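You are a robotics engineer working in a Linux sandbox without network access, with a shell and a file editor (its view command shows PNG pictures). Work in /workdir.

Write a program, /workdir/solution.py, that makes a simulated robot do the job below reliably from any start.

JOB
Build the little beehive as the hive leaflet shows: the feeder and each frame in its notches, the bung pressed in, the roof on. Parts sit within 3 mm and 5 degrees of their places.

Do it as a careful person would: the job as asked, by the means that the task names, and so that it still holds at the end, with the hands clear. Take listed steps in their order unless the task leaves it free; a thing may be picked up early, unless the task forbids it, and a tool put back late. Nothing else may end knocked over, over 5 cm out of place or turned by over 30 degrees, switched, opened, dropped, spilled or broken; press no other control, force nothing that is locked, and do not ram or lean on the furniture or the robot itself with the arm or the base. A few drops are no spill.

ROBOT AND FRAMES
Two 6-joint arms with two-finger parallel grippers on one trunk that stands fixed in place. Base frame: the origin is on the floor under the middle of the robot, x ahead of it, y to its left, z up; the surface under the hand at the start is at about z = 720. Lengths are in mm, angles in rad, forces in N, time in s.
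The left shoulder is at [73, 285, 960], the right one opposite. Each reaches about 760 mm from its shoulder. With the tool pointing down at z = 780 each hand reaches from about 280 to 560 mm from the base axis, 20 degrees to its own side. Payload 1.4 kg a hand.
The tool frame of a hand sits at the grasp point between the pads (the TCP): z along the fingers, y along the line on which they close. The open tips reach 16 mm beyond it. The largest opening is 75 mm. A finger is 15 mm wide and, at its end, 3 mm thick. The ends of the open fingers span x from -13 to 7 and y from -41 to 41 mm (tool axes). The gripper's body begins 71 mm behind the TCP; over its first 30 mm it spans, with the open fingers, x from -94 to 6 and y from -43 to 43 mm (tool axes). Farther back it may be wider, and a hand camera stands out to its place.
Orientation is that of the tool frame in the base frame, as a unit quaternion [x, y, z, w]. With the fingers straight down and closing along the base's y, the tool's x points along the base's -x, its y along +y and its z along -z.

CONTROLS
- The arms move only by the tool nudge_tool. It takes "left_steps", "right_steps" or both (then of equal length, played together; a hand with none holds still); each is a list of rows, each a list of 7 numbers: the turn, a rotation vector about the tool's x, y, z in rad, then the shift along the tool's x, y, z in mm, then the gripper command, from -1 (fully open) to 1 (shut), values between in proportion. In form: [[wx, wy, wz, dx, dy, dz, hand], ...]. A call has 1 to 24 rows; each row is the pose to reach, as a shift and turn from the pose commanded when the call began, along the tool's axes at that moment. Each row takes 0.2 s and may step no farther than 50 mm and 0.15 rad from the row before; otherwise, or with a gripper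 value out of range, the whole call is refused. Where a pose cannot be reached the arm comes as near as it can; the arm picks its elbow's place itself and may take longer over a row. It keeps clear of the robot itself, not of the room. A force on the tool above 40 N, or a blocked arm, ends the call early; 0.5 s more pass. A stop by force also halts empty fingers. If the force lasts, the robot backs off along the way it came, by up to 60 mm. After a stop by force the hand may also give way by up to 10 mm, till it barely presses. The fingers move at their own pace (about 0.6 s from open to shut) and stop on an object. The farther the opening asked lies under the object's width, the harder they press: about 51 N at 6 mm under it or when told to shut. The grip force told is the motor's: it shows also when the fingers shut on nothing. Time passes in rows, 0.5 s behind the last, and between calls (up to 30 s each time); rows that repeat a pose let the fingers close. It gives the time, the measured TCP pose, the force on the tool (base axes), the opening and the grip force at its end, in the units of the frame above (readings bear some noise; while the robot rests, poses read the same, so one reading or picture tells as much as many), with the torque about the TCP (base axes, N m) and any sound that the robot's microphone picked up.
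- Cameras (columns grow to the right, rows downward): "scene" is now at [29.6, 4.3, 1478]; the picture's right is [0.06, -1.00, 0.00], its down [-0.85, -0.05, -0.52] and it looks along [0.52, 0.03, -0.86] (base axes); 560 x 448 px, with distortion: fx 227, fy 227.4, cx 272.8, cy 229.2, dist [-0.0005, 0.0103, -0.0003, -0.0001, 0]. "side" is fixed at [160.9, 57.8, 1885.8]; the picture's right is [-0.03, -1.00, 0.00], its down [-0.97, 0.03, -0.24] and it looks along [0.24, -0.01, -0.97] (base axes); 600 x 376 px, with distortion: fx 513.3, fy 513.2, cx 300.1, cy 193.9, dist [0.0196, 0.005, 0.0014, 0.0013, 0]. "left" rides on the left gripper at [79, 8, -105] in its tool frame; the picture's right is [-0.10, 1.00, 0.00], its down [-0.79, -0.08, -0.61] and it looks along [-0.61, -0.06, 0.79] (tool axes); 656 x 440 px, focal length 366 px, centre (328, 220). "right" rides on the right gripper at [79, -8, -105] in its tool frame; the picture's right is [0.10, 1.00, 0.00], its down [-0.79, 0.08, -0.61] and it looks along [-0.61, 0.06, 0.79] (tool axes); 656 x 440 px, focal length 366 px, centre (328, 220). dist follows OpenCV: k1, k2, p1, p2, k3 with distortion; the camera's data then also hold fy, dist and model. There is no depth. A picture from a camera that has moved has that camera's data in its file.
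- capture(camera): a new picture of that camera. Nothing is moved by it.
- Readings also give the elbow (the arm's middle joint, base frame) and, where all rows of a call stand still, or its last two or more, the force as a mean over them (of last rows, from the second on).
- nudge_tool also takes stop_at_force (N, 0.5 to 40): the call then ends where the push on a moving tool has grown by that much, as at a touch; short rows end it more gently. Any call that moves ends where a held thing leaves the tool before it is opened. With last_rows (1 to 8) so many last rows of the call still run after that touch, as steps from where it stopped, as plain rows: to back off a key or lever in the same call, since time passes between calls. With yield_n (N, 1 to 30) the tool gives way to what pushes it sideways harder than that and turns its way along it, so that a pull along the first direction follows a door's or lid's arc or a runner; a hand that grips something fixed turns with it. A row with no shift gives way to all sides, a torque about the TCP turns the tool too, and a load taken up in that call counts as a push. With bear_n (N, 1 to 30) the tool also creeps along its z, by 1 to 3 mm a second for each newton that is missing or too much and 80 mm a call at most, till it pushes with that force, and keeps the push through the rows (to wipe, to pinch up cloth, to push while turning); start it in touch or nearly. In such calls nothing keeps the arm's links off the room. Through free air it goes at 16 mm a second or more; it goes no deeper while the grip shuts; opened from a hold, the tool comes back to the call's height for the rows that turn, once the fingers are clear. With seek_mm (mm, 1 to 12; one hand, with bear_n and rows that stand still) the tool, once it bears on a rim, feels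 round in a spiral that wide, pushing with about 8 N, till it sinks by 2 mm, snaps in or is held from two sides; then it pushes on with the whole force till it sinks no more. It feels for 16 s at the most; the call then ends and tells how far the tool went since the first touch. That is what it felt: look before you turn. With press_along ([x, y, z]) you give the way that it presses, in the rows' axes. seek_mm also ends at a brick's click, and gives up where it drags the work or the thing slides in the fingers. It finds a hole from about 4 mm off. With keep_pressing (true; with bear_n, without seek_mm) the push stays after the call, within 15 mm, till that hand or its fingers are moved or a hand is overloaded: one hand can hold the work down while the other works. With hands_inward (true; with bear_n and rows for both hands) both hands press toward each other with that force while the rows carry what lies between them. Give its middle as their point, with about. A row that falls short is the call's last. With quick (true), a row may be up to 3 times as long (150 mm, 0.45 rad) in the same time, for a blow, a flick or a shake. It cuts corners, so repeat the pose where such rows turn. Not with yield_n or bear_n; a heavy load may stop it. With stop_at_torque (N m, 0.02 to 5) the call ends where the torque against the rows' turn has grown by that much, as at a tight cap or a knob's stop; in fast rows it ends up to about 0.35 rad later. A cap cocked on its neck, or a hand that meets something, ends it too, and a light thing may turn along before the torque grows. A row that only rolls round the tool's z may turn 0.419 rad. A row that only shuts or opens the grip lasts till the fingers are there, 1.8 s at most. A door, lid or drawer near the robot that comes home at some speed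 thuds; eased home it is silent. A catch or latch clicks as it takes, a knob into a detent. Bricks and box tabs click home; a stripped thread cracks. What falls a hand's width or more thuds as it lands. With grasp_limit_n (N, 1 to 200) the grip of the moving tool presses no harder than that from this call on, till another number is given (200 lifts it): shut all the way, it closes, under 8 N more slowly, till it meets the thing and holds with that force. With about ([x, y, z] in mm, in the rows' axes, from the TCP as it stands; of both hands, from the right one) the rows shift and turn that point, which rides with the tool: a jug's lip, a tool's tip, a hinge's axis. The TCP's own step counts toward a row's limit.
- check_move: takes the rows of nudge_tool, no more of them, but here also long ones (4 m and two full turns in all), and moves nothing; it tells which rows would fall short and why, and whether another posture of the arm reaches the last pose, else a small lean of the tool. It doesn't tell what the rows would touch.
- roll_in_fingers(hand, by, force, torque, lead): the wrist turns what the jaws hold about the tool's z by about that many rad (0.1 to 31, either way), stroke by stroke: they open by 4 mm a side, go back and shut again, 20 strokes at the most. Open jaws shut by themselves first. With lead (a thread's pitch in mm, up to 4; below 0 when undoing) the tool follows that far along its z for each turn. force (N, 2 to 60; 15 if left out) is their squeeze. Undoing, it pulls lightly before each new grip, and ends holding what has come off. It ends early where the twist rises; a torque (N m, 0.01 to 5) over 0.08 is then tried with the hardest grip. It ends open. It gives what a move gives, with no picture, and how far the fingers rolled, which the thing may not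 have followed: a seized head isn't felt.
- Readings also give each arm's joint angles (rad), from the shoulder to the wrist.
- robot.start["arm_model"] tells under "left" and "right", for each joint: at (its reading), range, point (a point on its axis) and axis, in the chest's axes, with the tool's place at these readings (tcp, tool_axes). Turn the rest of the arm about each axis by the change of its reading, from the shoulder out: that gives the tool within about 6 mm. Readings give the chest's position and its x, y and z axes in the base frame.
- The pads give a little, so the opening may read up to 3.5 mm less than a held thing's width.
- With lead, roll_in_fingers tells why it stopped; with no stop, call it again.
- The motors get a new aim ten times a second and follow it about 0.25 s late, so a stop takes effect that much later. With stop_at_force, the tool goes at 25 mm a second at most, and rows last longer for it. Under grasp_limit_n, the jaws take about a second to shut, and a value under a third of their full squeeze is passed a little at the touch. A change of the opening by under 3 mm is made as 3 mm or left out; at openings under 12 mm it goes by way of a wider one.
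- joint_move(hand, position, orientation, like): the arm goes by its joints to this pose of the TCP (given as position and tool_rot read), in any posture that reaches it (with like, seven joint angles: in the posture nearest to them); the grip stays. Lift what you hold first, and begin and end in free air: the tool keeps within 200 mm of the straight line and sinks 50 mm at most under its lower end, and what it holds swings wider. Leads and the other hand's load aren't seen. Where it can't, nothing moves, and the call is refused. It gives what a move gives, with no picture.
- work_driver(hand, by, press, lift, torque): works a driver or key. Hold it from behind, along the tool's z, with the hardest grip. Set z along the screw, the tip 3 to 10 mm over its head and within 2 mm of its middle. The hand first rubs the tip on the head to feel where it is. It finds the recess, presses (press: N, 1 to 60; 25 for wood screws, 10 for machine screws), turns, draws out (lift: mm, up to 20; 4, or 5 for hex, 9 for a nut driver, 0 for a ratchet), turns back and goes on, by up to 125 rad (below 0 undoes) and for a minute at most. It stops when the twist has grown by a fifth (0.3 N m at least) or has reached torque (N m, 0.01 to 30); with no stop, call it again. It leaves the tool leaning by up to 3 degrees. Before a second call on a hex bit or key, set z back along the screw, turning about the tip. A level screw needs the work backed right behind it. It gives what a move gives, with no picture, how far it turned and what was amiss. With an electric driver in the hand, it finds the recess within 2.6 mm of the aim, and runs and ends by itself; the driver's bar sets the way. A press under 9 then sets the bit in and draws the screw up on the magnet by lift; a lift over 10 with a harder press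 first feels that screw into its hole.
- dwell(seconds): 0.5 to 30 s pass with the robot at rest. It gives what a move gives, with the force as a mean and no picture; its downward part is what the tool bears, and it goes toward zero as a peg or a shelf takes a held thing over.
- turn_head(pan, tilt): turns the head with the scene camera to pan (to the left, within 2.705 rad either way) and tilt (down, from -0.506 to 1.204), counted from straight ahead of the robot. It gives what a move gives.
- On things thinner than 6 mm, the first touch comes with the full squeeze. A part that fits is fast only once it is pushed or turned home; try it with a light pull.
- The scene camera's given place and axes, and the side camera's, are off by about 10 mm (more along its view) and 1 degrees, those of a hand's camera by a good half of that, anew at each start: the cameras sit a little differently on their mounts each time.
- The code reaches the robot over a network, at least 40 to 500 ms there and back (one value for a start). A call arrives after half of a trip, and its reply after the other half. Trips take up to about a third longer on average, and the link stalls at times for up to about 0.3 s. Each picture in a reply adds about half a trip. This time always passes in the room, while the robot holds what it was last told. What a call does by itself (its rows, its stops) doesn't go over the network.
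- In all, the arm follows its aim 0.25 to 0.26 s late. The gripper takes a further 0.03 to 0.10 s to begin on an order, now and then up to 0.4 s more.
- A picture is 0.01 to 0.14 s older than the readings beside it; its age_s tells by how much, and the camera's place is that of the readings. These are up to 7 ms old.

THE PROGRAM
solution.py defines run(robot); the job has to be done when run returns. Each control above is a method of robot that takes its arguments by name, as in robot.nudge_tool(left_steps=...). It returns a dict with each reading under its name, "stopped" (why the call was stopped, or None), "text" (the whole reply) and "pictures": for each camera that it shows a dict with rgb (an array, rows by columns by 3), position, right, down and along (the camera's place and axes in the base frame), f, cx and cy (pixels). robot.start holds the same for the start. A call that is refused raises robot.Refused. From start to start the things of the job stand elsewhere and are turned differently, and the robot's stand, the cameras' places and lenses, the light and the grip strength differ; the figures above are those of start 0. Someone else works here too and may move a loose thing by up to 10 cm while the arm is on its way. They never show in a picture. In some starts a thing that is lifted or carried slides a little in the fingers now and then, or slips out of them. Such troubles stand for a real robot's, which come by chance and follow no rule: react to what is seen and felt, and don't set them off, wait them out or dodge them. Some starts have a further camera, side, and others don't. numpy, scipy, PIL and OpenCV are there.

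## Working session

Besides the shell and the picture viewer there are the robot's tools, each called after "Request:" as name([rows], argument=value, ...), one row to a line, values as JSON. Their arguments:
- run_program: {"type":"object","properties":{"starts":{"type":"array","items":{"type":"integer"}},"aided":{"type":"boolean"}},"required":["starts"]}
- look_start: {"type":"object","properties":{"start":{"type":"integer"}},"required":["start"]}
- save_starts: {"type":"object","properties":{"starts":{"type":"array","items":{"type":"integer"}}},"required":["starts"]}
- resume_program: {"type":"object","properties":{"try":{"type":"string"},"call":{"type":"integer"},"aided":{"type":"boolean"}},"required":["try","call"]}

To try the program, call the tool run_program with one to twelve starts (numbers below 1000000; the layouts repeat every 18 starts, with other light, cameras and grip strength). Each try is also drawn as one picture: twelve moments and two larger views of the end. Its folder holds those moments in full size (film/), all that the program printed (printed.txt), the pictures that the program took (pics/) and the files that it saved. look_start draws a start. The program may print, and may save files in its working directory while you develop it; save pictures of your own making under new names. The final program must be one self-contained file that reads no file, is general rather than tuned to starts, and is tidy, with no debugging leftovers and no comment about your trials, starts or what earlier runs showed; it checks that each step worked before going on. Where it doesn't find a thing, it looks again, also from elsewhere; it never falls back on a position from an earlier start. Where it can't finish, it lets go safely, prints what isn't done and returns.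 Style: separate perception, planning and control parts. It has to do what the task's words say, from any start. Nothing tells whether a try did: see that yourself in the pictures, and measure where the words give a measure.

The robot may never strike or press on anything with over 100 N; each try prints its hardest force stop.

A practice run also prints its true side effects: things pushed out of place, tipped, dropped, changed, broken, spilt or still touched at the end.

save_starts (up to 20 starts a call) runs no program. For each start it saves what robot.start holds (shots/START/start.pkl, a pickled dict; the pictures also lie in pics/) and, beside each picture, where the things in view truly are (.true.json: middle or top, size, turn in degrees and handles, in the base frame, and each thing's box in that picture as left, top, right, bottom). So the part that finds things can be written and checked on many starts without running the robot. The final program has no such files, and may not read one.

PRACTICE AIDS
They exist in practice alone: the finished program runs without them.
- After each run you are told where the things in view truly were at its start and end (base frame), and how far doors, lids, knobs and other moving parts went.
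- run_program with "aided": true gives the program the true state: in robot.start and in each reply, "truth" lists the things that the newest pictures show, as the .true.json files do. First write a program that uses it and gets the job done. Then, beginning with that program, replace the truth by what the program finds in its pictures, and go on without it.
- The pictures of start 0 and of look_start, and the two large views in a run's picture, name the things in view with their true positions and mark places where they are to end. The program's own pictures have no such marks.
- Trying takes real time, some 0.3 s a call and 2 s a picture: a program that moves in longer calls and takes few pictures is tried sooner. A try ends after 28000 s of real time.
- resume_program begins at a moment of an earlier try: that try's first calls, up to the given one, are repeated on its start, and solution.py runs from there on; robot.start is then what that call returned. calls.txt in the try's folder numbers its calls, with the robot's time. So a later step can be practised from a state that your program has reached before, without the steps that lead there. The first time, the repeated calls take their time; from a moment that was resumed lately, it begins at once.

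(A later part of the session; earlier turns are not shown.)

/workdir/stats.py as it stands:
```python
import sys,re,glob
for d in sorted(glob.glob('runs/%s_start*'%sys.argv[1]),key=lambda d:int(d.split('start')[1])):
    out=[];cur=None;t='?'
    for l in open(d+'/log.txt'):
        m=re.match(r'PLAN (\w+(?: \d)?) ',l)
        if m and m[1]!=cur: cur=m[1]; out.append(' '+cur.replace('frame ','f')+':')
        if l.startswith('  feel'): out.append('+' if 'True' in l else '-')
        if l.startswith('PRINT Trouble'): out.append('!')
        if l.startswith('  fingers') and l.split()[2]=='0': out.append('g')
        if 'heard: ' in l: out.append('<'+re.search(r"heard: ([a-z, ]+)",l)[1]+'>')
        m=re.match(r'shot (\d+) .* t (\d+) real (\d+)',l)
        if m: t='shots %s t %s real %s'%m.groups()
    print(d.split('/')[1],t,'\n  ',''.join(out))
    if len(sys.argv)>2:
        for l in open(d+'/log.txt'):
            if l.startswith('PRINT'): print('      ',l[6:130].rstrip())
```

Request:
run_program(starts=[58,71,60,62,66,69])

```text
start 58: the program ran to its end; ended at 719 s after 432 calls; force stops 0; side effects: none; picture: runs/029_start58/film.png
truly, at the start (base frame, mm): hive box middle [431.0, 377.0, 782.0], turned -94.0 degrees; entrance slide middle [344.0, -69.0, 725.0], turned -132.0 degrees; comb frame middle [440.0, -131.0, 776.0], turned -89.0 degrees; comb frame middle [441.0, -165.0, 776.0], turned -89.0 degrees; comb frame middle [441.0, -199.0, 776.0], turned -89.0 degrees; comb frame middle [442.0, -233.0, 776.0], turned -89.0 degrees; comb frame middle [442.0, -267.0, 776.0], turned -89.0 degrees; syrup feeder middle [442.0, -301.0, 776.0], turned -89.0 degrees; crown board middle [604.0, -230.0, 743.0], turned -89.0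 degrees; hive roof middle [673.0, 427.0, 761.0], turned 90.0 degrees; cork bung middle [597.0, -409.0, 741.0], turned 64.0 degrees; frame board middle [524.0, -260.0, 767.0], turned -89.0 degrees; hive floor middle [545.0, 50.0, 739.0], turned -90.0 degrees
truly, at the end (base frame, mm): hive box middle [561.0, 50.0, 802.0], turned -90.0 degrees; entrance slide middle [486.0, 50.0, 788.0], turned -90.0 degrees; comb frame middle [566.0, 135.0, 812.0], turned -90.0 degrees; comb frame middle [566.0, 102.0, 812.0], turned -90.0 degrees; comb frame middle [565.0, 66.0, 812.0], turned -90.0 degrees; comb frame middle [566.0, 33.0, 812.0], turned -90.0 degrees; comb frame middle [566.0, -2.0, 812.0], turned -90.0 degrees; syrup feeder middle [567.0, -35.0, 812.0], turned -90.0 degrees; crown board middle [565.0, 49.0, 868.0], turned -90.0 degrees; hive roof middle [670.0, 427.0, 761.0], turned 90.0 degrees; cork bung middle [565.0, -33.0, 868.0], turned 137.0 degrees; bottled plums jar middle [363.0, -670.0, 1003.0], turned -176.0 degrees; bottled plums jar middle [486.0, -670.0, 1003.0], turned 168.0 degrees
Trouble: the left arm was stopped in row 8 (left hand): the arm was blocked (hand on something outside); the commanded pose is now the measured one.
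Trouble: the left arm fell short on its route.
Trouble: the left arm was stopped in row 8 (left hand): the arm was blocked (hand on something outside); the commanded pose is now the measured one.
Trouble: the left arm fell short on its route.
Trouble: the left arm was stopped in row 9 (left hand): the arm was blocked (hand on something outside); the commanded pose is now the measured one.
Trouble: the left arm fell short on its route.
Not fitted: roof.

start 71: the program ran to its end; ended at 1246 s after 803 calls; force stops 3, the hardest at 40 N; side effects: none; picture: runs/029_start71/film.png
truly, at the start (base frame, mm): hive box middle [525.0, 353.0, 782.0], turned -92.0 degrees; entrance slide middle [427.0, -527.0, 725.0], turned 130.0 degrees; comb frame middle [527.0, -188.0, 776.0], turned -91.0 degrees; comb frame middle [527.0, -222.0, 776.0], turned -91.0 degrees; comb frame middle [526.0, -256.0, 776.0], turned -91.0 degrees; comb frame middle [526.0, -290.0, 776.0], turned -91.0 degrees; comb frame middle [526.0, -324.0, 776.0], turned -91.0 degrees; syrup feeder middle [389.0, -170.0, 760.0], turned -178.0 degrees; crown board middle [684.0, -315.0, 743.0], turned -91.0 degrees; hive roof middle [687.0, 326.0, 763.0], turned -91.0 degrees; cork bung middle [400.0, -279.0, 731.0], turned 177.0 degrees; frame board middle [608.0, -319.0, 767.0], turned -91.0 degrees; hive floor middle [595.0, 0.0, 739.0], turned -90.0 degrees
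truly, at the end (base frame, mm): hive box middle [612.0, 0.0, 802.0], turned -90.0 degrees; entrance slide middle [536.0, -1.0, 788.0], turned -90.0 degrees; comb frame middle [617.0, 84.0, 812.0], turned -90.0 degrees; comb frame middle [616.0, 51.0, 812.0], turned -90.0 degrees; comb frame middle [615.0, 17.0, 812.0], turned -90.0 degrees; comb frame middle [617.0, -17.0, 812.0], turned -89.0 degrees; comb frame middle [616.0, -51.0, 812.0], turned -90.0 degrees; syrup feeder middle [617.0, -85.0, 812.0], turned 90.0 degrees; crown board middle [617.0, 0.0, 868.0], turned -91.0 degrees; hive roof middle [616.0, -2.0, 878.0], turned -90.0 degrees; cork bung middle [616.0, -82.0, 868.0], turned -130.0 degrees; bottled ratatouille jar middle [172.0, -721.0, 1003.0], turned -166.0 degrees; bottled plums jar middle [413.0, -720.0, 1003.0], turned -176.0 degrees
Trouble: the left arm was stopped in row 11 (left hand): the force on the tool passed its limit at 40 N (the readings are from after the stop); the commanded pose is now the measured one.
Trouble: the left arm was stopped in row 3 (left hand): the force on the tool passed its limit at 40 N (the readings are from after the stop); the commanded pose is now the measured one.
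Trouble: the left arm was stopped in row 3 (left hand): the force on the tool passed its limit at 40 N (the readings are from after the stop); the commanded pose is now the measured one.
The hive is built.

start 60: the program ran to its end; ended at 1257 s after 838 calls; force stops 2, the hardest at 40 N; side effects: none; picture: runs/029_start60/film.png
truly, at the start (base frame, mm): hive box middle [448.0, 398.0, 782.0], turned -95.0 degrees; entrance slide middle [353.0, -365.0, 725.0], turned -79.0 degrees; comb frame middle [464.0, -145.0, 776.0], turned -89.0 degrees; comb frame middle [464.0, -179.0, 776.0], turned -89.0 degrees; comb frame middle [464.0, -213.0, 776.0], turned -89.0 degrees; comb frame middle [465.0, -247.0, 776.0], turned -89.0 degrees; comb frame middle [465.0, -281.0, 776.0], turned -89.0 degrees; syrup feeder middle [639.0, -183.0, 770.0], turned -124.0 degrees; crown board middle [656.0, -378.0, 743.0], turned -72.0 degrees; hive roof middle [634.0, 383.0, 763.0], turned -95.0 degrees; cork bung middle [488.0, -326.0, 741.0], turned 117.0 degrees; hive floor middle [545.0, 50.0, 739.0], turned -90.0 degrees; frame board middle [547.0, -275.0, 767.0], turned -89.0 degrees; hive box board middle [544.0, 391.0, 725.0], turned -95.0 degrees; bottled plums jar middle [363.0, -670.0, 1003.0], turned -176.0 degrees
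truly, at the end (base frame, mm): hive box middle [525.0, 71.0, 802.0], turned -96.0 degrees; entrance slide middle [450.0, 79.0, 788.0], turned -96.0 degrees; comb frame middle [539.0, 155.0, 812.0], turned 84.0 degrees; comb frame middle [535.0, 121.0, 812.0], turned -96.0 degrees; comb frame middle [530.0, 87.0, 812.0], turned -96.0 degrees; comb frame middle [528.0, 53.0, 812.0], turned -96.0 degrees; comb frame middle [525.0, 19.0, 812.0], turned -95.0 degrees; syrup feeder middle [520.0, -15.0, 812.0], turned -96.0 degrees; crown board middle [529.0, 71.0, 868.0], turned -96.0 degrees; hive roof middle [529.0, 71.0, 878.0], turned 84.0 degrees; cork bung middle [520.0, -11.0, 868.0], turned 169.0 degrees; bottled plums jar middle [363.0, -670.0, 1003.0], turned -176.0 degrees
Trouble: something holds the right hand back.
Trouble: the right arm was stopped in row 4 (right hand): the force on the tool passed its limit at 40 N (the readings are from after the stop); the commanded pose is now the measured one.
Trouble: the right arm fell short on its route.
Trouble: something holds the right hand back.
Trouble: the right arm was stopped in row 4 (right hand): the force on the tool passed its limit at 40 N (the readings are from after the stop); the commanded pose is now the measured one.
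Trouble: the right arm fell short on its route.
Trouble: the box is not where it was.
The hive is built.

start 62: the program ran to its end; ended at 812 s after 494 calls; force stops 0; side effects: none; picture: runs/029_start62/film.png
truly, at the start (base frame, mm): hive box middle [398.0, 427.0, 782.0], turned -104.0 degrees; entrance slide middle [388.0, -454.0, 728.0], turned 15.0 degrees; comb frame middle [455.0, -149.0, 776.0], turned -88.0 degrees; comb frame middle [456.0, -183.0, 776.0], turned -88.0 degrees; comb frame middle [457.0, -217.0, 776.0], turned -88.0 degrees; comb frame middle [459.0, -250.0, 776.0], turned -88.0 degrees; comb frame middle [460.0, -284.0, 776.0], turned -88.0 degrees; syrup feeder middle [461.0, -318.0, 776.0], turned -88.0 degrees; crown board middle [643.0, -265.0, 743.0], turned 99.0 degrees; hive roof middle [677.0, 453.0, 762.0], turned 58.0 degrees; cork bung middle [380.0, -362.0, 733.0], turned 3.0 degrees; frame board middle [541.0, -276.0, 767.0], turned -88.0 degrees; hive floor middle [545.0, 50.0, 739.0], turned -90.0 degrees; bottled plums jar middle [363.0, -670.0, 1003.0], turned -176.0 degrees; bottled ratatouille jar middle [122.0, -671.0, 1003.0], turned -166.0 degrees; bottled plums jar middle [486.0, -670.0, 1003.0], turned 168.0 degrees
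truly, at the end (base frame, mm): hive box middle [561.0, 51.0, 802.0], turned -90.0 degrees; entrance slide middle [486.0, 51.0, 788.0], turned -90.0 degrees; comb frame middle [566.0, 136.0, 812.0], turned 90.0 degrees; comb frame middle [567.0, 102.0, 812.0], turned 90.0 degrees; comb frame middle [566.0, 67.0, 812.0], turned -90.0 degrees; comb frame middle [565.0, 34.0, 812.0], turned -90.0 degrees; comb frame middle [566.0, 0.0, 812.0], turned -90.0 degrees; syrup feeder middle [566.0, -35.0, 812.0], turned -90.0 degrees; crown board middle [565.0, 50.0, 868.0], turned -90.0 degrees; hive roof middle [565.0, 52.0, 878.0], turned -90.0 degrees; cork bung middle [565.0, -32.0, 868.0], turned 53.0 degrees; bottled plums jar middle [363.0, -670.0, 1003.0], turned -176.0 degrees; bottled ratatouille jar middle [122.0, -671.0, 1003.0], turned -166.0 degrees; bottled plums jar middle [486.0, -670.0, 1003.0], turned 168.0 degrees
The hive is built.

start 66: the program ran to its end; ended at 986 s after 534 calls; force stops 0; side effects: none; picture: runs/029_start66/film.png
truly, at the start (base frame, mm): hive box middle [260.0, 382.0, 782.0], turned 88.0 degrees; entrance slide middle [470.0, -136.0, 735.0], turned -73.0 degrees; comb frame middle [308.0, -140.0, 776.0], turned -90.0 degrees; comb frame middle [308.0, -174.0, 776.0], turned -90.0 degrees; comb frame middle [308.0, -208.0, 776.0], turned -90.0 degrees; comb frame middle [308.0, -242.0, 776.0], turned -90.0 degrees; comb frame middle [308.0, -276.0, 776.0], turned -90.0 degrees; syrup feeder middle [308.0, -310.0, 776.0], turned -90.0 degrees; crown board middle [498.0, -340.0, 743.0], turned -63.0 degrees; hive roof middle [524.0, 394.0, 763.0], turned 170.0 degrees; cork bung middle [210.0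, -401.0, 731.0], turned 104.0 degrees; hive floor middle [395.0, 50.0, 739.0], turned -90.0 degrees; frame board middle [390.0, -270.0, 767.0], turned -90.0 degrees; bottled plums jar middle [336.0, -670.0, 1003.0], turned 168.0 degrees; bottled plums jar middle [213.0, -670.0, 1003.0], turned -176.0 degrees; hive box board middle [380.0, 370.0, 725.0], turned -90.0 degrees
truly, at the end (base frame, mm): hive box middle [412.0, 49.0, 802.0], turned -90.0 degrees; entrance slide middle [336.0, 48.0, 788.0], turned -90.0 degrees; comb frame middle [417.0, 135.0, 812.0], turned -90.0 degrees; comb frame middle [417.0, 101.0, 812.0], turned 90.0 degrees; comb frame middle [417.0, 67.0, 812.0], turned -90.0 degrees; comb frame middle [417.0, 32.0, 812.0], turned -90.0 degrees; comb frame middle [417.0, -2.0, 812.0], turned -90.0 degrees; syrup feeder middle [417.0, -36.0, 812.0], turned -90.0 degrees; crown board middle [416.0, 49.0, 868.0], turned -90.0 degrees; hive roof middle [524.0, 394.0, 763.0], turned 170.0 degrees; cork bung middle [210.0, -401.0, 731.0], turned 104.0 degrees; bottled plums jar middle [213.0, -670.0, 1003.0], turned -176.0 degrees; bottled plums jar middle [336.0, -670.0, 1003.0], turned 168.0 degrees
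Trouble: the box did not go into its place.
Trouble: the box did not go into its place.
Trouble: the left arm fell short on its route.
Trouble: the left arm fell short on its route.
Trouble: the right fingers met something on their way to the bung.
Trouble: the right fingers met something on their way to the bung.
Trouble: something holds the right hand back.
Trouble: something holds the right hand back.
Trouble: something holds the right hand back.
Trouble: something holds the right hand back.
Not fitted: bung, roof.

start 69: the program ran to its end; ended at 647 s after 200 calls; force stops 0; side effects: none; picture: runs/029_start69/film.png
truly, at the start (base frame, mm): hive box middle [326.0, 328.0, 782.0], turned -89.0 degrees; entrance slide middle [279.0, -357.0, 728.0], turned -74.0 degrees; comb frame middle [344.0, -210.0, 776.0], turned -81.0 degrees; comb frame middle [349.0, -244.0, 776.0], turned -81.0 degrees; comb frame middle [355.0, -277.0, 776.0], turned -81.0 degrees; comb frame middle [360.0, -311.0, 776.0], turned -81.0 degrees; comb frame middle [366.0, -344.0, 776.0], turned -81.0 degrees; syrup feeder middle [370.0, -572.0, 732.0], turned 126.0 degrees; crown board middle [547.0, -315.0, 743.0], turned 92.0 degrees; hive roof middle [533.0, 395.0, 762.0], turned -95.0 degrees; cork bung middle [382.0, -414.0, 741.0], turned -105.0 degrees; hive floor middle [445.0, 0.0, 739.0], turned -90.0 degrees; frame board middle [446.0, -325.0, 767.0], turned -81.0 degrees; bottled plums jar middle [263.0, -720.0, 1003.0], turned -176.0 degrees; bottled plums jar middle [386.0, -720.0, 1003.0], turned 168.0 degrees; hive box board middle [423.0, 330.0, 725.0], turned -89.0 degrees
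truly, at the end (base frame, mm): hive box middle [460.0, -1.0, 802.0], turned -90.0 degrees; entrance slide middle [237.0, -407.0, 712.0], turned -75.0 degrees; comb frame middle [344.0, -210.0, 776.0], turned -81.0 degrees; comb frame middle [349.0, -244.0, 776.0], turned -81.0 degrees; comb frame middle [355.0, -277.0, 776.0], turned -81.0 degrees; comb frame middle [360.0, -311.0, 776.0], turned -81.0 degrees; comb frame middle [366.0, -344.0, 776.0], turned -81.0 degrees; syrup feeder middle [370.0, -572.0, 732.0], turned 126.0 degrees; crown board middle [547.0, -315.0, 743.0], turned 92.0 degrees; hive roof middle [533.0, 395.0, 762.0], turned -95.0 degrees; cork bung middle [382.0, -414.0, 741.0], turned -105.0 degrees
Trouble: the right fingers did not close on the slide as they should.
Trouble: the right fingers did not close on the slide as they should.
Trouble: the right fingers did not close on the slide as they should.
Trouble: the right arm was stopped in row 5 (right hand): the arm was blocked; the commanded pose is now the measured one.
Trouble: the right arm was stopped in row 17 (right hand): the arm was blocked; the commanded pose is now the measured one.
Trouble: the right arm was stopped in row 17 (right hand): the arm was blocked; the commanded pose is now the measured one.
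Not fitted: slide, feeder, frame 1, frame 2, frame 3, frame 4, frame 5, crown, bung, roof.
```

```bash
cd /workdir; ls; ls runs | tail -20; wc -l src/*; export OMP_NUM_THREADS=1 OPENBLAS_NUM_THREADS=1; python stats.py 029 | tail -80
```

```text
__pycache__
build.sh
cmp.py
crop.py
dev.py
dev2.py
dev_cap.py
dev_fing.py
dev_id.py
dev_k.py
dev_peek.py
dev_press.py
dev_rec.py
dev_seed.py
dev_survey.py
e1.py
ed.py
feel.py
fing.py
fitdim.py
kin0.py
lib.py
lib0.py
lib1.py
m1.py
m2.py
m3.py
m4.py
m5.py
m_box.py
m_floor.py
m_rack.py
m_rest.py
mock.py
mont.py
pics
reach.py
runs
scoreview.py
shots
shots_of.py
show.py
solution.py
src
src_024
src_026
src_029
start0
stats.py
sub.py
t1.py
t2.py
t3.py
t4.py
t5.py
t6.py
t7.py
t8.py
t9.py
t_.py
tools_m.py
tr.py
truth.py
v
why.py
026_start51
026_start53
027_start40
027_start46
027_start48
027_start49
027_start51
027_start53
028_start40
028_start46
028_start48
028_start49
028_start51
028_start53
029_start58
029_start60
029_start62
029_start66
029_start69
029_start71
   211 src/a_geometry.py
   130 src/b_arm.py
   240 src/c_parts.py
   232 src/d_match.py
   204 src/e_world.py
   243 src/f_search.py
   147 src/g_space.py
   296 src/h_moves.py
    78 src/i_views.py
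   176 src/j_arms.py
    97 src/k_eyes.py
   201 src/l_scout.py
   273 src/m_hands.py
   149 src/n_job.py
  2677 total
029_start58 shots 131 t 708 real 3434 
    box:g+ slide:gg+ feeder:g+ f1:g+ f2:g+ f3:g+ f4:g+ f5:g+ crown:g+ bung:g+++g<snap> roof:gg!!g!!g!!
029_start60 shots 221 t 1248 real 6118 
    box:g+ slide:gg+ feeder:g!g!g!gggggg+ f1:gg+ f2:g+ f3:g+ f4:g!g!g!gg!g+ f5:g+ crown:g+++ bung:g+g<snap> crown:g+ roof:ggggggggggggg+++
029_start62 shots 149 t 802 real 3852 
    box:g+ slide:gg+ feeder:g+ f1:gg+ f2:gg+ f3:g-+ f4:g+ f5:g+ crown:gg++++ bung:g+g<snap> roof:g+
029_start66 shots 160 t 980 real 4807 
    box:g----+--+!g--------!gg+ slide:g!!ggg+ feeder:g+ f1:g+ f2:gg+ f3:g+ f4:g+ f5:g+ crown:g+ bung:!!!!!!
029_start69 shots 61 t 615 real 2226 
    box:g+ slide:ggg!g!g!!!!
029_start71 shots 222 t 1238 real 6081 
    box:g+ slide:gg+ feeder:g+ f1:gg+ f2:gg+ f3:g-+ f4:g-+ f5:g+ crown:gg++ bung:g++g<snap> crown:g+++++ roof:gggg!gggggg!gggg!gggg---+
```

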